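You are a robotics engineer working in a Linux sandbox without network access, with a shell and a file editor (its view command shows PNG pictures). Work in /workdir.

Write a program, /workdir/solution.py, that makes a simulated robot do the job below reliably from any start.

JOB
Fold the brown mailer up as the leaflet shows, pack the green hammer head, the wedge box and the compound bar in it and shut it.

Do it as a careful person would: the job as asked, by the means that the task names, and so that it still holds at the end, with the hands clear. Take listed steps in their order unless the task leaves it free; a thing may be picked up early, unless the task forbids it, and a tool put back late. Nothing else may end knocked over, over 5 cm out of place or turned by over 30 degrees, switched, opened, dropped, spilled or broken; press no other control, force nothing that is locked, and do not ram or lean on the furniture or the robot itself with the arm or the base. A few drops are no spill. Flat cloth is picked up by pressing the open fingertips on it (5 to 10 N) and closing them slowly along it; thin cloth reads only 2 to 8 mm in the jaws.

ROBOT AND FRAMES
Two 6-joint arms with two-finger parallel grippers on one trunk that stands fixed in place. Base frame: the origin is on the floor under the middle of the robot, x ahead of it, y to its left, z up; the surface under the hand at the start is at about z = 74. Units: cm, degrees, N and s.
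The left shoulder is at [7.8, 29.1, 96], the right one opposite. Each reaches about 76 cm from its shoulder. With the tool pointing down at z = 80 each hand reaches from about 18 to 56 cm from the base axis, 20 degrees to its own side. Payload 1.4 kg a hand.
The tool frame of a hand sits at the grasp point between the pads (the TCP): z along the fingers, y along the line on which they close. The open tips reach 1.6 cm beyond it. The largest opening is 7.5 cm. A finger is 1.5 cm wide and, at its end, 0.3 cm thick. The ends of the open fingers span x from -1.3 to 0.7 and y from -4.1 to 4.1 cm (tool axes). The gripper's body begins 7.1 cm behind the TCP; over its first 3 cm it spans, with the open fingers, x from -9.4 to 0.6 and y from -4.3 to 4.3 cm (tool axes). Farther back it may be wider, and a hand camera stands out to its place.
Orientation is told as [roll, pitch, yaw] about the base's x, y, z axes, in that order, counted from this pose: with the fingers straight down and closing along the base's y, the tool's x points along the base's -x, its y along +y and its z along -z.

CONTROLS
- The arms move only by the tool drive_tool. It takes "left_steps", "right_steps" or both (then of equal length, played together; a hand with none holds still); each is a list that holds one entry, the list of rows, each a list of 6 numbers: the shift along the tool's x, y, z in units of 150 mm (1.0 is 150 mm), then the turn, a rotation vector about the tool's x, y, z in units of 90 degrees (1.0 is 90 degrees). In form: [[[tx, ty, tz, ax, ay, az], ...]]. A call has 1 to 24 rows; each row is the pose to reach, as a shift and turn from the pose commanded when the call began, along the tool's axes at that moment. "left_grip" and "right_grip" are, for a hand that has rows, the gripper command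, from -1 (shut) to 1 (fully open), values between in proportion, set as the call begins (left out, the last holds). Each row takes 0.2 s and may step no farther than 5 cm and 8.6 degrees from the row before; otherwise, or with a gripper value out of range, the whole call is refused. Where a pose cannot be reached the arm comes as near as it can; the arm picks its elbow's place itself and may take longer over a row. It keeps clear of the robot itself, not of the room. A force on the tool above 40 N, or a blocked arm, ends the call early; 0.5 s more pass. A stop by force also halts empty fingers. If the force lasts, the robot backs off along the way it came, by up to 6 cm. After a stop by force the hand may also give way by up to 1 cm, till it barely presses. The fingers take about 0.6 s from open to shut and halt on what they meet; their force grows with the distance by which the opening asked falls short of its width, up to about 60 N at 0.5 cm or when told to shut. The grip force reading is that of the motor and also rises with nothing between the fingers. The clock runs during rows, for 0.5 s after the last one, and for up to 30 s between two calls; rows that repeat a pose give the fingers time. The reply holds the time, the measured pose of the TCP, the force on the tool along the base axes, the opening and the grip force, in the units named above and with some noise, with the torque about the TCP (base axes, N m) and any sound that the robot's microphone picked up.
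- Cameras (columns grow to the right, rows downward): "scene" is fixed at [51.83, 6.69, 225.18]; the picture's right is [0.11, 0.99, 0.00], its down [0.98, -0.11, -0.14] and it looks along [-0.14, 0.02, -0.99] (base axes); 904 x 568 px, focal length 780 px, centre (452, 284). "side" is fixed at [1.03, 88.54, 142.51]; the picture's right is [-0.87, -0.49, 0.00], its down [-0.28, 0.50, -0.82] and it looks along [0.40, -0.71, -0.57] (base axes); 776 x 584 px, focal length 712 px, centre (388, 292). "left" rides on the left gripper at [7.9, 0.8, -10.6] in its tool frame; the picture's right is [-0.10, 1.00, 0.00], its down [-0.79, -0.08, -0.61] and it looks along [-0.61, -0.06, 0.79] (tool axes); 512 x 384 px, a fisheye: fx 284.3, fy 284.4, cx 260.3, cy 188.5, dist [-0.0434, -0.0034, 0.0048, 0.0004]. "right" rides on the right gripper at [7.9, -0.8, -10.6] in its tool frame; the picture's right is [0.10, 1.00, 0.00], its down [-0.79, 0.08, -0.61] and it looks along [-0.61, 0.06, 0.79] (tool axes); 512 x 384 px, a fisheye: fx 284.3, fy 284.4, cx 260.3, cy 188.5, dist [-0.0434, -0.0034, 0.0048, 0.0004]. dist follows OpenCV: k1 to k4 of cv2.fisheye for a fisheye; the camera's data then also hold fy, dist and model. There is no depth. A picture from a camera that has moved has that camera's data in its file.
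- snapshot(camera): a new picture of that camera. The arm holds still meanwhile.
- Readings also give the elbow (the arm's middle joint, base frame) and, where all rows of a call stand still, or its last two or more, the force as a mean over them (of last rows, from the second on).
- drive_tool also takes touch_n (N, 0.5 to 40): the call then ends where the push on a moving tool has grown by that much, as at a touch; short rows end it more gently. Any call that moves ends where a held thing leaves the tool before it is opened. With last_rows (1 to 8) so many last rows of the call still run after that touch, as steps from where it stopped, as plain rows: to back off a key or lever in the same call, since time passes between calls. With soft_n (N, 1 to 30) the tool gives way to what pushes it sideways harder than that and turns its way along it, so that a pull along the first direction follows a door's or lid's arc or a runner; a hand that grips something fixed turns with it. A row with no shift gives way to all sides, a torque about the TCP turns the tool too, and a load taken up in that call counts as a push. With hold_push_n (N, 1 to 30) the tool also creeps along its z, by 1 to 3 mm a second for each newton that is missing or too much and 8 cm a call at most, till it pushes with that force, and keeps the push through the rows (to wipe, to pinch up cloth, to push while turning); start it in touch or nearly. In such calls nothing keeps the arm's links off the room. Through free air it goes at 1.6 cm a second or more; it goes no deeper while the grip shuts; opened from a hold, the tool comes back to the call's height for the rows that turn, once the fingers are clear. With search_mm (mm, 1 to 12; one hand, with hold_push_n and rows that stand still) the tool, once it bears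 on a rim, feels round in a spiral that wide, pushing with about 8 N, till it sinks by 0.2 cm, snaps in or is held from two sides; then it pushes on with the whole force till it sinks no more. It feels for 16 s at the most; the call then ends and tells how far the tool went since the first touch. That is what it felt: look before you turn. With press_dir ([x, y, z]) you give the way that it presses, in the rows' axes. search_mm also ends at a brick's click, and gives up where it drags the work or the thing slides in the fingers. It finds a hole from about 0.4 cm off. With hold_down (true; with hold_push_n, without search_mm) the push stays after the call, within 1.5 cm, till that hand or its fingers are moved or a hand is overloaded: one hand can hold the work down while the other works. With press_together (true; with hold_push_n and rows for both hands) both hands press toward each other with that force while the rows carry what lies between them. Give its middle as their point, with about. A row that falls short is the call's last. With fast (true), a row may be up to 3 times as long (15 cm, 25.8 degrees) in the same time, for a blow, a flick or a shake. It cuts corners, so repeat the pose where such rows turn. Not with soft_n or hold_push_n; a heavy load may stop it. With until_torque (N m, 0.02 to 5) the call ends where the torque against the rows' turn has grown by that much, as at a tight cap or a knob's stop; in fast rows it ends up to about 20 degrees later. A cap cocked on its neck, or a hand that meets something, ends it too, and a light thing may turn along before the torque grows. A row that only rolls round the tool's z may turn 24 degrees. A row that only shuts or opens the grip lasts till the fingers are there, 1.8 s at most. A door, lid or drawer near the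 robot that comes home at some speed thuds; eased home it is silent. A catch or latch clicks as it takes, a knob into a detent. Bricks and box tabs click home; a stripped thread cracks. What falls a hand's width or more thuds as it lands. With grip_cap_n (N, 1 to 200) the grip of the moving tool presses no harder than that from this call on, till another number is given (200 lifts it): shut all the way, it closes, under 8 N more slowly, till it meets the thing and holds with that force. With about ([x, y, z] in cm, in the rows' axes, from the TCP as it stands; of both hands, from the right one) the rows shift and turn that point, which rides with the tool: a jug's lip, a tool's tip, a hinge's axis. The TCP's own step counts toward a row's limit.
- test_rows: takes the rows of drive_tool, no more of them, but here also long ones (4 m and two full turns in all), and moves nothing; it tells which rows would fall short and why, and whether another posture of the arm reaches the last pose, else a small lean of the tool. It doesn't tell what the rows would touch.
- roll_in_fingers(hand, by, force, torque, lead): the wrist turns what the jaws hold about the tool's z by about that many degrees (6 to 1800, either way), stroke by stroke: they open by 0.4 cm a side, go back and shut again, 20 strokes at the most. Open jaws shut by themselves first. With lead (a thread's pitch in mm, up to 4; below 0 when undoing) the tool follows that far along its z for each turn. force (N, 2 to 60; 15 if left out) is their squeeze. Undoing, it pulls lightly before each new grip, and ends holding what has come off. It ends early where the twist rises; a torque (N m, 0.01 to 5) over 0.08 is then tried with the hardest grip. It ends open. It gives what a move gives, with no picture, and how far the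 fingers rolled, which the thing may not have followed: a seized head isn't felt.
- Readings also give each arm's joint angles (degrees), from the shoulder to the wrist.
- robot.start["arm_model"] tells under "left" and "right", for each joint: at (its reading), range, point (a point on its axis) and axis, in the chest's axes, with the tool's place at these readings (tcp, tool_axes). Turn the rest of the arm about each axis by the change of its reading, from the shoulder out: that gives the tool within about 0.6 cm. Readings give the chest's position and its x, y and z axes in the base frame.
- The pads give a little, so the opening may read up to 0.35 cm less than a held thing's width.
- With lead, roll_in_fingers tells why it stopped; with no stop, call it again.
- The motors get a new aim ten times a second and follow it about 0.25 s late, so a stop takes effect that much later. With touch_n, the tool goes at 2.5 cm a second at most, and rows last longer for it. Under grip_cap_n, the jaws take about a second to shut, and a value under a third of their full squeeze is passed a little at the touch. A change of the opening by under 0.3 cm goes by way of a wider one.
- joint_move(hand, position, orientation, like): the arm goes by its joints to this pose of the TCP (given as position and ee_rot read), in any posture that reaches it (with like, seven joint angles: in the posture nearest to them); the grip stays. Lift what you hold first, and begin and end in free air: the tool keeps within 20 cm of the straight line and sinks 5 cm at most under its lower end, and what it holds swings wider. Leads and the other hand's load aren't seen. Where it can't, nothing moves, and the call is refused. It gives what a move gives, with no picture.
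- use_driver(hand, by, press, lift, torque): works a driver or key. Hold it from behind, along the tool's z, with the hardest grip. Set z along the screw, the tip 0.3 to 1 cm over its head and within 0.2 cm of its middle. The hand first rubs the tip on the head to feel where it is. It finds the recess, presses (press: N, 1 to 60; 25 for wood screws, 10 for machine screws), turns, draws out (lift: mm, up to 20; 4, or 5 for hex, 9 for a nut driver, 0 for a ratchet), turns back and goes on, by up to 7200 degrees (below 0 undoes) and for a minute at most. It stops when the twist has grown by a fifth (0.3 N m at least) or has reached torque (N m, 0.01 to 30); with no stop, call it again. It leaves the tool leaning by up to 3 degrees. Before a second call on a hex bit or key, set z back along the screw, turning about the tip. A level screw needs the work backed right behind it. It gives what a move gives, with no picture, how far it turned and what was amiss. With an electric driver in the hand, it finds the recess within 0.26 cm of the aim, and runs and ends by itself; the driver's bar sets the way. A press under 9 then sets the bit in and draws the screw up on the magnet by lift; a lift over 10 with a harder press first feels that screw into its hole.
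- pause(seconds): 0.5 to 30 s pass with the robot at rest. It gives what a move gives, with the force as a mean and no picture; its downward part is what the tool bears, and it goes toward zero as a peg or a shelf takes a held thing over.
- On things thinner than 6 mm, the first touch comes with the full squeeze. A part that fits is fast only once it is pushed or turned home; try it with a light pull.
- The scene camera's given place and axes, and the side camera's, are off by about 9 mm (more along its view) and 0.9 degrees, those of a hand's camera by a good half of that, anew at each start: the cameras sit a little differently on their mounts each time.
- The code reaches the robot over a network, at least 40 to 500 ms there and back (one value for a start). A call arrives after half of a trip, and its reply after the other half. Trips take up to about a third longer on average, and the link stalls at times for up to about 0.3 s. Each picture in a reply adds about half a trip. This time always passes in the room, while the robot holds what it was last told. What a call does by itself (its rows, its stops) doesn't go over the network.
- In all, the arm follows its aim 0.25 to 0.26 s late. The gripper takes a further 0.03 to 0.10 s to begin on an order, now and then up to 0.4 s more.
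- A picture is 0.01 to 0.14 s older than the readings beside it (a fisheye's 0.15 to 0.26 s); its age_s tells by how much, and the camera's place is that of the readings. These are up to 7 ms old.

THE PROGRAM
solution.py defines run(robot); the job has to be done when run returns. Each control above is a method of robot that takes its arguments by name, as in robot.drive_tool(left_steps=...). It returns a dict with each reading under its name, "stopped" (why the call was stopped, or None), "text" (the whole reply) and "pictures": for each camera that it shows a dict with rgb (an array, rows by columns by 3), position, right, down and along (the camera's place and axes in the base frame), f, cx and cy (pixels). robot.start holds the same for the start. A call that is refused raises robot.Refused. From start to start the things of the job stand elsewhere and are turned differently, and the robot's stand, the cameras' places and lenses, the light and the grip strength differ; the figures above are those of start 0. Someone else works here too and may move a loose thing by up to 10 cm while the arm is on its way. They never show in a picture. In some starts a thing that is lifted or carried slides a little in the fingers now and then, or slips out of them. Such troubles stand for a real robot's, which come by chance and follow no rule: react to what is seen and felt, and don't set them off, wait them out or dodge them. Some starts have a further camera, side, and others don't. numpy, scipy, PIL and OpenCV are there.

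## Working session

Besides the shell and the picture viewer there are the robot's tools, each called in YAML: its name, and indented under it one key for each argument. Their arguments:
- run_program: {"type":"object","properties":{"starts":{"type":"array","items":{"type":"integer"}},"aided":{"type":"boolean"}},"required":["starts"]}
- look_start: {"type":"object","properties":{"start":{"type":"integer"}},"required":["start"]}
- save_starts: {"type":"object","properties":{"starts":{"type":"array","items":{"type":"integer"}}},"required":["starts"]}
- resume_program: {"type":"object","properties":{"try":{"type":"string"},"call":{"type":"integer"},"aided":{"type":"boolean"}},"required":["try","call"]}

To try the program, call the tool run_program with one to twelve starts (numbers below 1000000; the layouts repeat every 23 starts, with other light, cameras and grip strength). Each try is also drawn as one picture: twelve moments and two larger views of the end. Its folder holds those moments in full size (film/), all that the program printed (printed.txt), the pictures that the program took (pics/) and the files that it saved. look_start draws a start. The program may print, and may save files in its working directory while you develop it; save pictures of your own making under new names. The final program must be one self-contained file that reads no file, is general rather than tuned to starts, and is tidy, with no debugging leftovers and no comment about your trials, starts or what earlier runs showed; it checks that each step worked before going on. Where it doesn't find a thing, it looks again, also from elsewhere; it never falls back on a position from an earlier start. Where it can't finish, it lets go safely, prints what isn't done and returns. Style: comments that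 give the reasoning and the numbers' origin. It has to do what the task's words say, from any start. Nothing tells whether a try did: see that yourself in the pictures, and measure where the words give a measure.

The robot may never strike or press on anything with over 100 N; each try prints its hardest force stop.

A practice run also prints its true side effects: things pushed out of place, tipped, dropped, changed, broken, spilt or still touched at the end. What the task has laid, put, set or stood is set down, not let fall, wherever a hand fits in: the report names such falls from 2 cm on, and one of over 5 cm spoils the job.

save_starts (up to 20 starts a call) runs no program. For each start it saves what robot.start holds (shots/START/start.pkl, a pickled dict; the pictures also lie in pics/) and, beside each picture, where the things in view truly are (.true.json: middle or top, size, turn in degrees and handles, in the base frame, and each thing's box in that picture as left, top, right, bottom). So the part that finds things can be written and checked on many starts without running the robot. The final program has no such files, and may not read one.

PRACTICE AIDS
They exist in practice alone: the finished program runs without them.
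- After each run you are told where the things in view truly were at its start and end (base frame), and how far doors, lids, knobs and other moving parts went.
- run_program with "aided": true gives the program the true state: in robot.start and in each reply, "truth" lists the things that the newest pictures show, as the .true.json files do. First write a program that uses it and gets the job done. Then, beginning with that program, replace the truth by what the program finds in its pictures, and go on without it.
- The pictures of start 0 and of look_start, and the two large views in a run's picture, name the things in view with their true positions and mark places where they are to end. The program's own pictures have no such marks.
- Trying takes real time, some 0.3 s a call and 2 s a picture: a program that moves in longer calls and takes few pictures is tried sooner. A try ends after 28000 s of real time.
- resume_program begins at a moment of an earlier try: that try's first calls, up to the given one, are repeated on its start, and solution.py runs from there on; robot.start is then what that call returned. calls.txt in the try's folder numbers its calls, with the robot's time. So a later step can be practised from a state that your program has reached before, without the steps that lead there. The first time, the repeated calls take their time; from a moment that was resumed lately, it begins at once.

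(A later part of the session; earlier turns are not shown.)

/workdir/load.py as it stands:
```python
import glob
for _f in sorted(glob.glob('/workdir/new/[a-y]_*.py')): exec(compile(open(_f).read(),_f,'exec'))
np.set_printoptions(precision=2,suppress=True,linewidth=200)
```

```bash
cd /workdir; cat new/e_view.py new/f_eyes.py
```

```text
XS, YS = np.arange(-5.0, 95), np.arange(-75.0, 76)
Match = namedtuple("Match", "panel point pixel normal offset quality outer")


class View:
    def __init__(self, name, picture, cast):
        self.name, self.cast = name, cast
        self.given = np.array(picture["position"]), np.stack([picture[k] for k in ("right", "down", "along")], 1)
        self.place, self.axes = self.given
        self.focus = vec(picture["f"], picture.get("fy", picture["f"]))
        self.middle = vec(picture["cx"], picture["cy"])
        self.angles = np.linspace(0, 1.45, 1500)
        self.radii = np.tan(self.angles)
        if picture.get("model") == "fisheye":
            self.radii = self.angles * np.polyval([*picture["dist"][::-1], 1], self.angles ** 2)
        red, green, blue = np.log(cv2.GaussianBlur(np.float32(picture["rgb"]), (0, 0), 0.7) + 4).transpose(2, 0, 1)
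        self.warm = red - blue - np.float32(cast[0])
        self.green = green - (red + blue) / 2 - np.float32(cast[1])
        self.light = (red + green) / 2
        self.card = np.clip(self.warm / 0.4 - 0.35, 0, 1) * (self.green < 0.3) * (self.light > np.log(14))
        self.clear = np.ones_like(self.card)

    def project(self, points):
        d = (points - self.place) @ self.axes
        off = np.hypot(d[..., 0], d[..., 1]) + 1e-9
        radius = np.interp(np.arctan2(off, d[..., 2]), self.angles, self.radii)
        return self.middle + self.focus * d[..., :2] * (radius / off)[..., None]

    def rays(self, pixels):
        d = (pixels - self.middle) / self.focus
        radius = norm(d, axis=1) + 1e-9
        angle = np.interp(radius, self.radii, self.angles)
        return np.c_[d * (np.sin(angle) / radius)[:, None], np.cos(angle)] @ self.axes.T

    def ground(self, pixels, height):
        rays = self.rays(pixels)
        return self.place + rays * (TABLE + height - self.place[2]) / np.minimum(rays[:, 2:], -0.01)

    def hide(self, balls):
        ahead = (balls[:, :3] - self.place) @ self.axes[:, 2]
        far = norm(balls[:, :3] - self.place, axis=1)
        seen = (far > balls[:, 3] + 2.5) & (ahead > 0.15 * far)
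        sizes = self.focus[0] * 1.1 * (balls[seen, 3] + 0.15) / far[seen] + 3
        for centre, size in zip(self.project(balls[seen, :3]), sizes):
            cv2.circle(self.clear, centre.round().astype(int).tolist(), int(size), 0, -1)

    @cached_property
    def vote(self):
        return np.where(self.card > 0.7, 1, -self.clear).astype(np.float32)

    def patches(self, centre):
        step = 0.75 * self.focus[0] / norm(centre - self.place)
        pixels = np.stack(np.meshgrid(*(np.arange(1, size - 1, step) for size in self.card.shape[::-1])), -1)
        vote = sample(self.vote, pixels)
        pixels = pixels[ndimage.binary_dilation(vote > 0, iterations=5) & (abs(vote) > 0.3)]
        pixels = pixels[norm(np.cross(self.rays(pixels), centre + 5 * UP - self.place), axis=1) < 38]
        return self.place, self.rays(pixels), sample(self.vote, pixels) > 0, sample(self.light, pixels)

    def match(self, box, reach):
        R, t = frames(box)
        points, face = posed(box), R[EDGE_PANEL, :, 2]
        out = np.einsum("nij,nj->ni", R[EDGE_PANEL], EDGE_OUT)
        far = norm(points - self.place, axis=1)[:, None]
        across = np.cross(np.cross(out, face), (points - self.place) / far)
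        broadside = norm(across, axis=1)
        across *= (np.sign((across * out).sum(1)) / (broadside + 1e-9))[:, None]
        skin = CARD / 2 * np.sign((across * face).sum(1))[:, None]
        rim, size = points + skin * face, far / self.focus[0]
        hidden = first_hit(R, t, self.place, (points - self.place) / far)[1] < far[:, 0] - 0.25
        behind, depth = first_hit(R, t, self.place, (rim + 2.5 * size * across - self.place) / far)
        outer = np.isinf(depth) & np.isinf(first_hit(R, t, self.place, rim + 5 * size * across - self.place)[1])
        inner = np.isfinite(depth) & (abs((R[behind, :, 2] * face).sum(1)) < 0.9) & (depth > far[:, 0] - 2)
        pixel = self.project(rim)
        normal = self.project(rim + size * across) - pixel
        normal /= norm(normal, axis=1)[:, None] + 1e-9
        keep = ~hidden & (outer | inner) & (broadside > 0.3) & (abs(sample(self.vote, pixel + 3 * normal)) > 0.01)
        pixel, normal, outer = pixel[keep], normal[keep], outer[keep]

        steps = np.arange(-reach - 4, reach + 5)
        line = pixel[:, None] + steps[:, None] * normal[:, None]
        card, light, clear = (sample(image, line) for image in (self.card, self.light, self.clear))
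        slope = np.where(outer[:, None], card[:, 2:-4] - card[:, 4:-2], abs(light[:, 2:-4] - light[:, 4:-2]) * 4)
        before, peak, after = slope[:, :-2], slope[:, 1:-1], slope[:, 2:]
        right = card[:, 2:-6] * np.where(outer[:, None], (1 - card[:, 7:-1]) * clear[:, 7:-1], card[:, 7:-1])
        quality = right * np.clip(peak / 0.4, 0, 1) ** 2 * (peak >= before) * (peak > after)
        best = np.arange(len(pixel)), (quality * np.exp(-(steps[4:-4] / reach) ** 2)).argmax(1)
        offset = steps[4:-4] + np.clip((after - before) / (4 * peak - 2 * before - 2 * after + 1e-6), -0.5, 0.5)
        return Match(EDGE_PANEL[keep], (EDGE_POINT + skin * UP)[keep], pixel + offset[best][:, None] * normal,
                     normal, offset[best], quality[best], outer)

    def misfit(self, box, match):
        return ((self.project(posed(box, match.panel, match.point)) - match.pixel) * match.normal).sum(1)


def sample(image, pixels):
    return ndimage.map_coordinates(image, np.moveaxis(pixels, -1, 0)[::-1], order=1)


def grid(xs, ys, height=0):
    return np.stack(np.broadcast_arrays(xs[:, None], ys, TABLE + height), -1)


def search(vote, xs, ys, shape, radius, rim, yaws):
    step = xs[1] - xs[0]
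    span, border = np.arange(-int(radius / step), int(radius / step) + 1) * step, 2 * round(rim / step) + 1
    found = []
    for yaw in yaws:
        u, v, _ = np.moveaxis(grid(span, span) @ turn(UP, yaw), -1, 0)
        inside = np.float32(shape(u, v))
        pattern = 2 * inside - cv2.dilate(inside, cv2.getStructuringElement(cv2.MORPH_ELLIPSE, (border, border)))
        score = cv2.filter2D(np.float32(vote), -1, pattern / (pattern * inside).sum(), borderType=cv2.BORDER_CONSTANT)
        i, j = np.unravel_index(score.argmax(), score.shape)
        found.append((score[i, j], xs[i], ys[j], float(yaw)))
    return max(found)


def search_blank(views, yaws):
    vote = sum(sample(view.vote, view.project(grid(XS, YS))) for view in views) / len(views)
    score, x, y, yaw = search(vote, XS, YS, lambda u, v: panel_at(u, v) < 255, 34, 2, yaws)
    return score, {**FLAT, "x": x, "y": y, "yaw": yaw}


def search_thing(views, thing, xs, ys, free):
    def shape(u, v):
        return np.clip(np.minimum(thing.length / 2 - abs(u), thing.width / 2 - abs(v)) / 0.6 + 0.5, 0, 1)

    def layer(view, height):
        pixels = view.project(grid(xs, ys, height))
        warm, green, light, clear = (sample(image, pixels) for image in (view.warm, view.green, view.light, view.clear))
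        bright = light - cv2.GaussianBlur(light * clear, (0, 0), 4 / step) / (cv2.GaussianBlur(clear, (0, 0), 4 / step) + 1e-6)
        return ndimage.grey_closing(np.float32(thing.tint(warm, green, bright)), round(1.3 / step)), clear

    votes, seen, step = 0, 0.1, xs[1] - xs[0]
    for view in views:
        vote, clear = np.minimum(layer(view, thing.foot), layer(view, thing.height))
        votes, seen = votes + clear * vote, seen + clear
    vote = votes / seen * sample(free, (grid(xs, ys) - (XS[0], YS[0], 0))[..., 1::-1])
    return search(cv2.GaussianBlur(vote, (0, 0), 1), xs, ys, shape, 6, 1, range(0, 180, 3))


def blotches(patches, box):
    R, t = frames(box)
    total = 0
    for eye, rays, card, light in patches:
        panel, far = first_hit(R, t, eye, rays)
        both = card & np.isfinite(far)
        panel, light = panel[both], light[both]
        shade = np.bincount(panel, light, len(R)) / (np.bincount(panel, None, len(R)) + 1e-9)
        total += (card != np.isfinite(far)).sum() + 0.7 * np.minimum(((light - shade[panel]) / 0.35) ** 2, 1).sum()
    return total


def fit_panels(patches, box, expected, unsure):
    def cost(trial):
        return blotches(patches, trial) + sum(min(abs(trial[k] - expected[k]) / 4, 6) for k in unsure)

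    def vary(key, values):
        nonlocal box, least
        better = False
        for trial in [{**box, key: value} for value in values]:
            if (value := cost(trial)) < least:
                box, least, better = trial, value, True
        return better

    least = cost(box)
    for scale in (2, 0.7, 0.25):
        steps = {**POSE, **dict.fromkeys(unsure * (scale < 1), 8)}
        while any([vary(k, box[k] + vec(-scale, scale) * steps[k]) for k in steps]):
            pass
        for key in unsure * (scale > 0.5):
            vary(key, np.arange(0.0, 121, 12))
    return least, box


def fit_edges(views, box, doubt, reaches=(6, 4, 3), expected=None):
    keys, scale = list(doubt), np.array(list(doubt.values()), float)
    expected = expected or box
    for reach in reaches:
        matches = [view.match(box, reach) for view in views]

        def misfit(trial):
            return np.concatenate([view.misfit(trial, match) for view, match in zip(views, matches)])

        error = misfit(box)
        trust = np.concatenate([m.quality * np.where(m.outer, 1, 0.3) for m in matches])
        J = np.stack([(misfit({**box, k: box[k] + 0.01 * doubt[k]}) - error) / 0.01 for k in keys], 1)
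        strain = np.array([box[k] - expected[k] for k in keys]) / scale
        change = np.zeros(len(keys))
        for width in reach * vec(0.6, 0.4, 0.3, 0.25, 0.25):
            weight = 0.2 * trust / (1 + ((error + J @ change) / width) ** 2) ** 2
            change = -np.linalg.solve(J.T * weight @ J + np.eye(len(keys)), J.T * weight @ error + strain)
        box = {**box, **{k: box[k] + d for k, d in zip(keys, change * scale)}}
    return box


Sighting = namedtuple("Sighting", "view place axes placing")
LEANS = [(0, 0, -90), (0, 30, -90), (5, 25, -160), (32, 20, -150), (55, 0, -90), (25, -15, -45),
         (55, 0, 0), (30, 30, 0), (25, 5, 40), (0, 0, 0), (40, 10, -10)]
ARM_DOUBT = vec(2, 2, 2, 2, 2, 2, 1, 1, 1, 1, 1)
POSE = dict(x=2, y=2, yaw=4)


class Eyes(Rig):
    def __init__(self, robot):
        super().__init__(robot)
        pictures = robot.start["pictures"]
        self.fixed = [name for name in pictures if name not in SIGN]
        self.mount = {name: np.zeros(6) for name in pictures}
        self.cast = dict.fromkeys(pictures, vec(-0.12, 0.01))
        self.bracket = {}
        for h in SIGN:
            (p, R), (c, C) = self.reading(h), View(h, pictures[h], self.cast[h]).given
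            self.bracket[h] = R.T @ (c - p), R.T @ C
        self.sightings, self.placings = [], []
        self.box, self.unsure = dict(FLAT), {}

    @property
    def centre(self):
        return vec(self.box["x"], self.box["y"], TABLE)

    def locate(self, view):
        c, C = view.given
        if view.name in SIGN:
            offset, axes = self.bracket[view.name]
            p, R = self.arm[view.name].real(c - C @ axes.T @ offset, C @ axes.T)
            c, C = p + R @ offset, R @ axes
        view.place, view.axes = c + C @ self.mount[view.name][:3], C @ spin(self.mount[view.name][3:])

    def shoot(self, *cameras):
        views = [View(name, self.robot.snapshot(camera=name)["pictures"][name], self.cast[name]) for name in cameras]
        for view in views:
            self.locate(view)
            view.hide(np.vstack([self.balls(h) for h in SIGN]))
        return views

    def park(self, *hands):
        for h in hands:
            way = Way(vec(34, 30 * SIGN[h], 96), mirrored(h, grip(30, 14)))
            if norm(self.aim[h].place - way.place) > 0.1:
                self.jump(h, way)

    def balance(self, view, box):
        span = np.arange(-30.0, 31)
        spots = grid(span, span, -TABLE)[panel_at(span[:, None], span) < 255]
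        pixels = view.project(posed(box, np.zeros(len(spots), int), spots))
        pixels = pixels[sample(view.card * view.clear, pixels) > 0.3]
        if len(pixels) > 300:
            self.cast[view.name] = view.cast + [np.median(sample(view.warm, pixels)) - 0.65, np.median(sample(view.green, pixels)) - 0.055]

    def sight(self, view):
        box = search_blank([view], self.box["yaw"] + np.arange(-9, 10, 3))[1]
        box = fit_edges([view], box, dict(x=3, y=3, z=2, roll=5, pitch=5, yaw=5), (16, 10, 6, 4, 3, 3) if view.name in SIGN else (6, 4, 3, 3))
        match = view.match(box, 3)
        found = match.point[(match.quality > 0.3) & (abs(match.offset) < 1.2)]
        if len(found) > 85 and np.linalg.eigvalsh(np.cov(found[:, :2].T))[0] > 36:
            R, t = (part[0] for part in frames(box))
            self.sightings.append(Sighting(view, R.T @ (view.place - t), R.T @ view.axes, len(self.placings) - 1))
            self.balance(view, box)

    def adjust(self):
        def misfit(numbers):
            fixes, mounts, placings = np.split(numbers * scale, [22, 22 + 6 * len(self.mount)])
            for h, fix in zip(SIGN, fixes.reshape(2, 11)):
                self.arm[h].fix = fix
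            self.mount, self.placings = dict(zip(self.mount, mounts.reshape(-1, 6))), list(placings.reshape(-1, 3))
            errors = [numbers[:-placings.size]]
            for view, place, axes, placing in self.sightings:
                self.locate(view)
                x, y, yaw = self.placings[placing]
                place, axes = vec(x, y, TABLE + CARD / 2) + turn(UP, yaw) @ place, turn(UP, yaw) @ axes
                lever = 14 * UP if view.name in SIGN else (vec(x, y, TABLE) - place) @ axes
                errors += [(place - view.place + (axes - view.axes) @ lever) / 0.08, cv2.Rodrigues(axes @ view.axes.T)[0].ravel() / RAD / 0.25]
            return np.concatenate(errors)

        scale = np.r_[ARM_DOUBT, ARM_DOUBT, np.repeat([0.5 if name in SIGN else 0.9 for name in self.mount], 6), np.ones(3 * len(self.placings))]
        numbers = np.concatenate([*(arm.fix for arm in self.arm.values()), *self.mount.values(), *self.placings]) / scale
        for _ in range(3):
            error = misfit(numbers)
            J = np.stack([(misfit(numbers + nudge) - error) / 0.01 for nudge in 0.01 * np.eye(len(numbers))], 1)
            weight, priors = np.ones(len(error)), len(error) - 6 * len(self.sightings)
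            for _ in range(12):
                change = -np.linalg.solve(J.T * weight @ J + 1e-6 * np.eye(len(numbers)), J.T * weight @ error)
                strays = ((error + J @ change)[priors:].reshape(-1, 6) ** 2).sum(1)
                weight[priors:] = np.repeat(1 / (1 + strays / 12), 6)
            numbers = numbers + change
        misfit(numbers)
        self.box.update(zip(POSE, self.placings[-1]))
        return strays

    def viewpoint(self, h, R):
        tips = np.array(list(product(range(24, 52, 3), SIGN[h] * np.arange(-9, 36, 3), (84, 89, 94))))
        rays = (posed(self.box)[::8] - tips[:, None]) @ R + TIP[h] - self.bracket[h][0]
        forward, aside = (np.degrees(np.arctan2(-rays[..., k], rays[..., 2])) for k in (0, 1))
        worth = ((forward > 3) & (forward < 36 + abs(aside) / 2) & (abs(aside) < 48)).mean(1) - 0.012 * tips[:, 2] - 0.002 * abs(aside.mean(1))
        other = self.balls(OTHER[h])
        for tip in tips[np.argsort(-worth)[:150]]:
            if leeway(h, tip, R) > 3:
                balls = posture(h, tip, R, self.opening(h))
                if gap(balls, other) > 4 and (balls[:, 0] + balls[:, 3]).max() < 52:
                    return Way(tip, R)

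    def find_blank(self):
        self.park(*SIGN)
        views = self.shoot(*self.fixed, *SIGN)
        box = search_blank(views, range(-180, 180, 4))[1]
        self.box = fit_edges(views, box, POSE, (10, 6, 4, 3))
        return views

    def calibrate(self, leans):
        for _ in range(3):
            known = len(self.sightings)
            views = self.find_blank()
            self.placings.append([self.box[k] for k in POSE])
            for view in views:
                self.sight(view)
            for h in SIGN:
                for lean in leans:
                    if way := self.viewpoint(h, mirrored(h, grip(*lean))):
                        self.jump(h, way)
                        self.sight(*self.shoot(h))
                self.park(h)
            before, after = (fit_edges(some, self.box, POSE, (10, 6, 3)) for some in (views[:len(self.fixed)], self.shoot(*self.fixed)))
            if max(abs(before[k] - after[k]) for k in POSE) > 0.4:
                del self.sightings[known:]
                continue
            good = [s.view.name for s, stray in zip(self.sightings, self.adjust()) if stray < 40]
            self.note("calibrated", len(self.sightings), *map(good.count, self.mount))
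            self.trusted = [name for name in self.mount if name in good]
            if min(map(good.count, SIGN)) >= 5:
                return
        raise Trouble("the hand cameras do not find the flat mailer")

    def expect(self, angles):
        self.unsure = {**{name: self.box[name] for name in angles}, **self.unsure}
        self.box.update(angles)

    def read_box(self, views):
        patches = [view.patches(self.centre) for view in views]
        unsure = [name for name in NAMES if name in self.unsure or name == "back"]
        starts = [self.box, {**self.box, **self.unsure}][:1 + (len(self.unsure) > 1)]
        cost, box = min((fit_panels(patches, start, self.box, unsure) for start in starts), key=lambda fit: fit[0])
        doubt = {"x": 0.6, "y": 0.6, "yaw": 1.5, **{name: 6 if name in unsure else 2 for name in NAMES[1:]}}
        return cost / (sum(patch[2].sum() for patch in patches) + 1), fit_edges(views, box, doubt)

    def see(self):
        self.box, self.unsure = self.read_box(self.shoot(*self.fixed, *SIGN))[1], {}
```

```bash
cd /workdir; cat new/g_layout.py; cat dev2.py mk.py dry2.py
```

```text
def green_paint(warm, green, bright):
    return (green > 0.28) & (warm < 0.7)


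def yellow_print(warm, green, bright):
    return np.maximum(warm > 1.1, 0.55 * (warm > 0.15) * (cv2.blur(np.float32(warm > 1.1), (15, 15)) > 0.15))


def white_wrapper(warm, green, bright):
    return (abs(warm - 0.28) < 0.2) & (bright > 0.05)


Thing = namedtuple("Thing", "length width height foot slot tint")
THINGS = {"green hammer head": Thing(7.2, 2.2, 2, 0.6, -4.9, green_paint),
          "wedge box": Thing(6, 4, 1.8, 0, -0.3, yellow_print),
          "compound bar": Thing(7.5, 3.2, 1.8, 1.2, 4.7, white_wrapper)}
Grasp = namedtuple("Grasp", "hand spot twist pitch roll")
SPOTS = [vec(s * u, v, CARD) for s in (1, -1) for u, v in ((21, 0), (14, 0), (12.5, 9.5), (12.5, -9.5), (3, -10), (5, 0), (3, 12), (3, 20), (11, 20), (4, 27))]


def bearing(h, spot):
    return heading(spot - FOOT[h])


def clasp(grasp, up=0, back=0, step=2.5):
    h, spot, twist, pitch, roll = grasp
    R = turn(UP, bearing(h, spot) + twist - 90) @ turn(V, roll) @ grip(0, pitch)
    return Way(spot + (up + 0.4 + 2.5 * abs(sin(roll))) * UP - back * R[:, 2], R, step=step)


def poke(h, spot):
    lean = np.clip((norm((spot - FOOT[h])[:2]) - 40) * 1.6, 0, 45)
    return turn(UP, bearing(h, spot) - 90) @ grip(0, lean, -90 + SIGN[h] * np.interp(spot[0], [24, 34], [-45, 0]))


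class Arranger(Eyes):
    def survey(self):
        views = [sighting.view for sighting in self.sightings]
        cells, seen, warmth = grid(XS, YS), 0, 0
        for view in views:
            pixels = view.project(cells)
            weight = sample(view.clear, pixels) * ((view.place[2] - TABLE) / norm(cells - view.place, axis=2)) ** 2
            warm = sample(view.warm, pixels)
            around = (weight > 0.05) & (warm < 0.2) & (norm(cells - (48, 0, TABLE), axis=2) < 35)
            seen, warmth = seen + weight, warmth + weight * (warm - np.median(warm[around]))
        bare = ndimage.binary_opening(warmth < 0.1 * seen - 0.001, np.ones((4, 4)))
        under = (cells - self.centre) @ turn(UP, self.box["yaw"])
        covered = ndimage.binary_dilation(panel_at(under[..., 0], under[..., 1]) < 255, iterations=2)
        patches = ndimage.label(bare | covered)[0]
        bare &= patches == np.bincount(patches[bare]).argmax()
        table = cv2.fillConvexPoly(np.uint8(bare), cv2.convexHull(cv2.findNonZero(np.uint8(bare))), 1) > 0
        self.edge = XS[table[:, abs(YS) < 20].all(1)].min()
        self.brink = cells[ndimage.binary_dilation(table) & ~table]
        taken = ndimage.binary_opening(~bare & ~covered & (seen > 0.05) & (XS[:, None] > self.edge + 12), np.ones((9, 9))) & table
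        self.obstacles, self.free = cells[taken], np.float32(table & ~ndimage.binary_dilation(taken, iterations=3))
        self.things = {}
        for name in THINGS:
            self.seek(name, views)

    def clearance(self, points):
        return cdist(points[:, :2], self.obstacles[:, :2]).min(initial=99)

    def seek(self, name, views=()):
        views = list(views)
        for h, x, y in [(None, 0, 0), *((h, x, y * SIGN[h]) for x, y in ((34, 42), (50, 28), (34, 8)) for h in SIGN)]:
            if h:
                self.jump(h, Way(vec(x, y, 97), mirrored(h, grip(0, x / 2 - 12))))
                views = self.shoot(h)
                self.park(h)
            elif not views:
                self.park(*SIGN)
                views = self.shoot(*self.fixed, *SIGN)
            score, x, y, yaw = search_thing(views, THINGS[name], np.arange(10, 80, 0.4), np.arange(-68, 68, 0.4), self.free)
            self.note("seek", name, h, score, x, y, yaw)
            if score > 0.4:
                self.things[name] = vec(x, y, TABLE), yaw
                return
        raise Trouble(f"the {name} is nowhere to be seen")

    def best_grasp(self, spot, yaw, pitches):
        best, top = None, -np.inf
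        for h, end, pitch, roll in product(SIGN, (0, 180), pitches, (0, -8, 8, -16, 16, -24, 24)):
            grasp = Grasp(h, spot, wrap(yaw + end - bearing(h, spot)), pitch, roll)
            room = min(leeway(h, *way[:2]) for way in (clasp(grasp), clasp(grasp, 4), clasp(grasp, back=9)))
            worth = min(room, 4) - abs(roll) / 4 - abs(pitch - 22) / 30 - abs(grasp.twist) / 100 + SIGN[h] * spot[1] / 2
            if room > 1.2 and worth > top and self.clearance(hand_balls(*clasp(grasp)[:2], 7)) > 2:
                best, top = grasp, worth
        return best

    def holds(self, h, name):
        return -0.6 < self.opening(h) - THINGS[name].width < 0.45

    def pick(self, name, pitches):
        thing, span = THINGS[name], np.arange(-15, 15, 0.25)
        for _ in range(4):
            spot, yaw = self.things[name]
            grasp = self.best_grasp(spot, yaw, pitches)
            require(grasp, f"no hand can take the {name} as it lies")
            h = grasp.hand
            self.park(OTHER[h])
            self.jump(h, clasp(grasp, back=9))
            self.move({h: []}, width=7.5, rest=1)
            score, x, y, turned = search_thing(self.shoot(h), thing, spot[0] + span, spot[1] + span, self.free)
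            self.note("close", name, score, x, y, turned)
            if score < 0.5:
                self.seek(name)
                continue
            self.things[name] = vec(x, y, TABLE), turned
            change = wrap(2 * (turned - yaw)) / 2
            if norm((x, y) - spot[:2]) < 1.5 and abs(change) < 12:
                grasp = grasp._replace(spot=vec(x, y, TABLE), twist=grasp.twist + change)
                self.move({h: [clasp(grasp, 2.8)]}, width=thing.width + 2.6)
                self.move({h: [clasp(grasp, step=0.6)]})
                self.move({h: []}, width=0, rest=5, grip_cap_n=40)
                self.note("got", self.opening(h))
                require(self.holds(h, name), f"the fingers closed to {self.opening(h)} cm on the {name}")
                return grasp
        raise Trouble(f"the {name} is not where it was seen")

    def put(self, h, name, way):
        self.move({h: [way._replace(step=0.6)]})
        kept = self.holds(h, name)
        self.move({h: []}, width=THINGS[name].width + 1.2, rest=2, grip_cap_n=200)
        self.move({h: [Way(way.place + 9 * UP, way.axes)]})
        require(kept, f"the {name} left the fingers")

    def aside(self, spot, yaw):
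        return abs(spot[1]) > 41.5 and (grasp := self.best_grasp(spot, yaw, [25])) and not grasp.roll

    def set_aside(self, name):
        def worth(goal):
            spot = goal.spot
            crowd = min(norm(spot - other) for key, (other, _) in self.things.items() if key != name)
            room = min(crowd - 11, cdist([spot], self.brink).min() - 5, self.clearance(spot[None]) - 9, cdist([spot], card).min() - 6)
            return 10 * min(room, 0) - abs(abs(spot[1]) - 46) - abs(spot[0] - 40) / 3 - abs(goal.twist) / 20

        if self.aside(*self.things[name]):
            return
        grasp, card = self.pick(name, (-25, -10, 5, 15, 25, 33, 40)), posed(self.box)
        h = grasp.hand
        spots = grid(np.arange(34.0, 58, 2), SIGN[h] * np.arange(43, 54, 1.5)).reshape(-1, 3)
        goals = [Grasp(h, spot, twist, grasp.pitch, 0) for spot in spots for twist in (0, -40, 40, -75, 75)]
        for goal in [*sorted(goals, key=worth, reverse=True), grasp]:
            course = [clasp(Grasp(h, *(a + (b - a) * t for a, b in zip(grasp[1:], goal[1:]))), 3.3) for t in np.linspace(0, 1, 7)]
            if min(leeway(h, *way[:2]) for way in [*course, clasp(goal), clasp(goal, 9)]) > 1:
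                if self.aside(goal.spot, bearing(h, goal.spot) + goal.twist):
                    break
        self.move({h: course})
        self.things[name] = goal.spot, bearing(h, goal.spot) + goal.twist
        self.put(h, name, clasp(goal))

    def station(self, x, y, yaw):
        def worth(pose):
            return min(self.clearance(posed({**self.box, **dict(zip(POSE, pose))})), 3) - 0.3 * (x - pose[0]) - 0.1 * (y - pose[1])

        return max((vec(x - nearer, y - aside, yaw) for nearer in (0, 1) for aside in range(9)), key=worth)

    def course(self, first, last, step=10):
        count = int(max(abs(last[2] - first[2]) / step, norm((last - first)[:2]) * 3 / step)) + 2
        return np.linspace(first, last, count)

    def stroke(self, goal):
        def ways(h, spot, poses):
            places = [vec(x, y, TABLE) + turn(UP, yaw) @ spot for x, y, yaw in poses]
            return [Way(place, poke(h, place), step=1.5) for place in places]

        now = vec(*(self.box[k] for k in POSE))
        for share in vec(1, 0.6, 0.3) / np.ceil(abs(goal[2] - now[2]) / 60 + 1e-6):
            poses = self.course(now, now + share * (goal - now))
            usable = {h: [(spot, [posture(h, *path[k][:2], 0) for k in (0, len(path) // 2, -1)]) for spot in SPOTS
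                          for path in [ways(h, spot, poses)]
                          if all(way.place[0] > self.edge + 3 and leeway(h, way.place + off, way.axes) > 1.5 for way in path for off in (1.5 * U, 6 * UP))]
                      for h in SIGN}
            pairs = [(min(4, *map(gap, a, b), self.clearance(np.vstack(a + b)[::5]) - 2), norm(p - q), p, q) for (p, a), (q, b) in product(*usable.values())]
            pairs = [pair for pair in pairs if pair[0] > 2 and pair[1] > 14]
            if pairs:
                break
        else:
            raise Trouble("the hands cannot reach the mailer to slide it")
        paths = {h: ways(h, spot, poses) for h, spot in zip(SIGN, max(pairs, key=lambda pair: pair[0] + pair[1] / 15)[2:])}
        self.park(*SIGN)
        for h, path in paths.items():
            self.jump(h, Way(path[0].place + 6 * UP, path[0].axes))
        self.move({h: [Way(path[0].place + UP, path[0].axes), path[0]._replace(step=0.4), path[0]._replace(wrench=np.r_[-4 * UP, ZERO])]
                   for h, path in paths.items()}, width=0)
        self.move({h: [way._replace(wrench=np.r_[2.5 * unit(pull) - 5 * UP, ZERO]) for way, pull in zip(path, np.gradient([way.place for way in path], axis=0))]
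                   for h, path in paths.items()})
        self.move({h: [path[-1], Way(path[-1].place + 6 * UP, path[-1].axes)] for h, path in paths.items()})
        self.find_blank()
        self.note("stroke", poses[-1])

    def lay_out(self, goal):
        def worth(stops):
            poses = np.vstack([self.course(a, b) for a, b in zip([now, *stops], stops)])
            room = min(self.clearance(EDGE_POINT[::6] @ turn(UP, yaw).T + (x, y, 0)) for x, y, yaw in poses[1:])
            return min(room, 4) - 0.4 * len(stops) - (abs(np.diff(poses, axis=0)) @ (0.02, 0.02, 0.01)).sum()

        now, routes = vec(*(self.box[k] for k in POSE)), []
        for by in (goal[2] - now[2]) % 360 - vec(0, 360):
            end = vec(*goal[:2], now[2] + by)
            routes.append([end])
            for x, y in product(max(34, self.edge + 13) + vec(0, 4), (-4, -9)):
                routes += [[vec(x, y, now[2]), end], [vec(x, y, now[2]), vec(x, y, end[2]), end]]
        route = max(routes, key=worth)
        self.note("route", route, worth(route))
        for stop in route:
            for _ in range(8):
                self.box["yaw"] = now[2] = now[2] + wrap(self.box["yaw"] - now[2])
                if norm(self.centre[:2] - stop[:2]) < 1.6 and abs(now[2] - stop[2]) < 5:
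                    break
                self.stroke(stop)
            else:
                raise Trouble("the mailer does not follow the fingertips")


import pickle, traceback, zlib, base64
np.set_printoptions(precision=1, suppress=True, linewidth=200, legacy='1.25')
NOTES = ['']; _print = print
LONG = {'front wall': 'front', 'back wall': 'back', 'lid': 'lid', 'tuck flap': 'flap'}
for _s in SIGN:
    LONG.update({f'{_s} {a}': f'{_s} {b}' for a, b in (('front ear', 'front ear'), ('back ear', 'back ear'), ('outer wall', 'wall'), ('wall top', 'rim'), ('inner wall', 'liner'), ('lid wing', 'wing'))})
def brief(n): return n[:2] if ' ' not in n else n[0].upper() + {'wall': 'w', 'rim': 'r', 'liner': 'l', 'wing': 'g', 'front ear': 'fe', 'back ear': 'be'}[n.split(' ', 1)[1]]
class Spy:
    def __init__(s, robot): s.r = robot; s.start = robot.start; s.Refused = robot.Refused; s.log = []; s.true = dict(FLAT); s.items = {}; s.pics = []; s.fresh = set()
    def __getattr__(s, name):
        def f(**kw):
            try: r = getattr(s.r, name)(**kw)
            except s.Refused as e: print('   REFUSED', name, str(e)[:200]); raise
            s.log.append((name, kw, {k: v for k, v in r.items() if k != 'pictures'}))
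            for l in r['text'].split('\n'):
                if l and not l.startswith(('left_', 'right_', 'chest', 'clock', 'taken')) and 'joints allow' not in l and 'stops so far' not in l: print('   >>', l[:160])
            if name == 'snapshot':
                s.pics.append(r['pictures'][kw['camera']])
                for t in r.get('truth', ()):
                    if t['name'] == 'brown mailer': s.true.update(x=t['centre'][0], y=t['centre'][1], z=t['centre'][2] - 74.1, yaw=t['yaw'], tilt=t['tilt']); s.fresh.add('x')
                    elif 'mailer' not in t['name']: s.items[t['name']] = (*t['centre'], t['yaw'], t['tilt'])
                    elif 'now' in t and t['name'][13:] in LONG: s.true[LONG[t['name'][13:]]] = t['now']; s.fresh.add(LONG[t['name'][13:]])
            return r
        return f
class Dev(BASE):
    def __init__(s, robot):
        if STATE:
            Rig.__init__(s, robot); s.__dict__.update(pickle.loads(zlib.decompress(base64.b64decode(STATE)))); s.aim = {h: Way(*w) for h, w in s.aim.items()}; robot.true.update(s.truth0)
            for h in SIGN: s.arm[h].fix = s.fix[h]
        else: super().__init__(robot)
        s.shots = []; s.shown = {}; s.states = []
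    def shoot(s, *cameras):
        s.robot.fresh = set(); views = super().shoot(*cameras)
        pics = [{**p, 'rgb': cv2.imencode('.png', np.asarray(p['rgb'], np.uint8))[1]} for p in s.robot.pics[-len(cameras):]] if KEEP else [{**p, 'rgb': None} for p in s.robot.pics[-len(cameras):]]
        s.robot.pics = []
        s.shots.append(dict(tag='/'.join(f.name for f in traceback.extract_stack()[-5:-1]), clock=s.last['clock'], call=len(s.robot.log), cams=cameras, pics=pics, poses=[(v.place, v.axes, v.cast) for v in views],
                            balls=np.vstack([s.balls(h) for h in SIGN]), box=dict(s.box), true=dict(s.robot.true), fresh=s.robot.fresh, items=dict(s.robot.items)))
        return views
    def gauge(s):
        T = s.robot.true; G = s.G; p = G[0] + turn(UP, G[2]) @ (vec(T['x'], T['y'], 0) - G[1])
        return {**{k: T[k] for k in NAMES[1:]}, 'x': p[0], 'y': p[1], 'yaw': T['yaw'] + G[2]}
    def calibrate(s, leans):
        super().calibrate(leans); T = s.robot.true
        s.turns = getattr(s, 'turns', []) + [wrap(s.box['yaw'] - T['yaw'])]
        s.G = s.centre, vec(T['x'], T['y'], 0), np.mean(s.turns)
    def see(s):
        before, unsure = dict(s.box), set(s.unsure)
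        if VISION: super().see()
        else: s.shoot(*s.fixed, *SIGN)
        g = s.gauge(); s.shots[-1].update(box=before, unsure=unsure, gauge=g, seen=dict(s.box))
        if not VISION: s.box.update({k: v for k, v in g.items() if k in POSE or k in s.robot.fresh}); s.unsure = set()
        s.note('SEE', len(s.shots) - 1, *['!%s %.1f' % (brief(k), s.box[k]) for k in g if (k in POSE or k in s.robot.fresh) and abs(wrap(s.box[k] - g[k])) > {'x': .5, 'y': .5, 'yaw': 2}.get(k, 5)])
    def note(s, *a):
        if a[-1] in ('left', 'right') if isinstance(a[-1], str) else 0: a = *a[:-1], s.lag(a[-1]), s.opening(a[-1])
        T = s.robot.true; ch = {k: T[k] for k in NAMES[1:] if abs(T[k] - s.shown.get(k, 0)) > 2}; s.shown.update(ch)
        print(' ', *[round(float(x), 2) if isinstance(x, (float, np.floating)) else x for x in a], '| t%.0f' % s.last['clock'], '%g %g %g' % (T['x'], T['y'], T['yaw']) * (a[0] in ('SEE', 'stroke')), *['%s=%.0f' % (brief(k), v) for k, v in ch.items()])
    def keep(s, tag):
        d = {k: v for k, v in s.__dict__.items() if k not in ('robot', 'last', 'shots', 'states', 'shown')}
        d.update(aim={h: tuple(w) for h, w in s.aim.items()}, sightings=[], arm=None, fix={h: s.arm[h].fix for h in SIGN}, truth0=dict(s.robot.true)); del d['arm']
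        s.states.append((len(s.robot.log), tag, zlib.compress(pickle.dumps(d)))); print('#%d' % len(s.robot.log), tag)
    def attempt(s, action, *a):
        s.keep(' '.join([action.__name__, *map(str, a)])); return super().attempt(action, *a)
    def save(s):
        pickle.dump(dict(shots=s.shots, states=s.states, **{k: getattr(s, k, None) for k in ('placings', 'trusted', 'mount', 'cast', 'obstacles', 'brink', 'free', 'edge', 'things')}, fix={h: s.arm[h].fix for h in SIGN}), open('shots.pkl', 'wb'))
KEEP = False; VISION = False; STATE = None
def run(robot):
    global print
    print = lambda *a: NOTES.append(' '.join(map(str, a)))
    spy = Spy(robot); d = Dev(spy)
    try: exp(d)
    except Exception as e: print('FAIL', repr(e)[:200], [(f.name, f.lineno) for f in traceback.extract_tb(e.__traceback__)][2:])
    finally: open('notes.txt', 'w').write('\n'.join(NOTES) + '\n'); _print(NOTES[-1]); d.save(); pickle.dump(spy.log, open('log.pkl', 'wb'))
"""mk.py CLASS body [run call]"""
import sys,glob,pickle,base64
st=''
if len(sys.argv)>3:
    S=pickle.load(open(glob.glob('runs/'+sys.argv[3])[0]+'/shots.pkl','rb'))['states'];st='STATE=%r\n'%base64.b64encode([z for n,t,z in S if n==int(sys.argv[4])][-1])
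open('solution.py','w').write(''.join(open(f).read() for f in sorted(glob.glob('new/[a-y]_*.py')))+'\nBASE=%s\n'%sys.argv[1]+open('dev2.py').read()+st+'\nL,R="left","right"\ndef exp(d):\n    %s\n'%sys.argv[2])
"""python3 dry2.py 'body' [c=..] [yaw=..] [load=] [save=] : new code on the stand-in"""
import sys,time,twin,pickle,traceback
exec(open('load.py').read());BASE=Folder;exec(open('dev2.py').read())
o=dict(a.split('=') for a in sys.argv[2:]);load=o.pop('load',None);save=o.pop('save',None);view=o.pop('view','-40,-60,45');sl=o.pop('sl','0:0')
t=pickle.load(open('v/%s.pkl'%load,'rb')) if load else twin.Twin(**{k:eval(v) for k,v in o.items()})
t.start=t.reply();SAG[:]=0;TIP['left'][2]=TIP['right'][2]=1.55;L,R='left','right';ims=[]
class T(Folder):
    def __init__(s):
        Rig.__init__(s,t);s.box=dict(FLAT);s.shown={};s.obstacles=np.zeros((0,3));s.unsure=set();s.edge=15;s.things={n:(vec(39,0,74),0) for n in THINGS};s.see()
    def true(s):
        b={}
        for x in t.snapshot('side')['truth']:
            if x['name']=='brown mailer': b.update(x=x['centre'][0],y=x['centre'][1],yaw=x['yaw'])
            elif 'now' in x: b[LONG[x['name'][13:]]]=x['now']
        return b
    def see(s,*a,**k): s.box.update(s.true());s.note('SEE',traceback.extract_stack()[-2].name)
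    def note(s,*a):
        b=s.true();ch={k:v for k,v in b.items() if abs(v-s.shown.get(k,0))>(2 if k in NAMES else .4)};s.shown.update(ch)
        if isinstance(a[-1],str) and a[-1] in SIGN: a=*a[:-1],s.lag(a[-1]),s.opening(a[-1])
        print(*a,*['%s=%.0f'%(brief(k),v) for k,v in ch.items()],'::',t.report());ims.append((a[0],t.d.qpos.copy(),s.centre))
d=T();t0=time.time()
try: exec(sys.argv[1])
except Exception as e: print('FAIL',repr(e)[:150],[(f.name,f.lineno) for f in traceback.extract_tb(e.__traceback__)][2:]);d.see()
if save: pickle.dump(t,open('v/%s.pkl'%save,'wb'))
out=[]
for tag,q,cen in eval('ims[%s]'%sl):
    for e in view.split('/'):
        im=t.draw(q,cen+eval(e),cen+[2,0,9]);cv2.putText(im,tag,(4,16),0,.5,(255,255,0),1,cv2.LINE_AA);out.append(im)
while len(out)%4: out.append(out[0]*0)
if out: cv2.imwrite('v/a.png',np.vstack([np.hstack(out[i:i+4]) for i in range(0,len(out),4)])[...,::-1])
print('real %.0f s'%(time.time()-t0))
```

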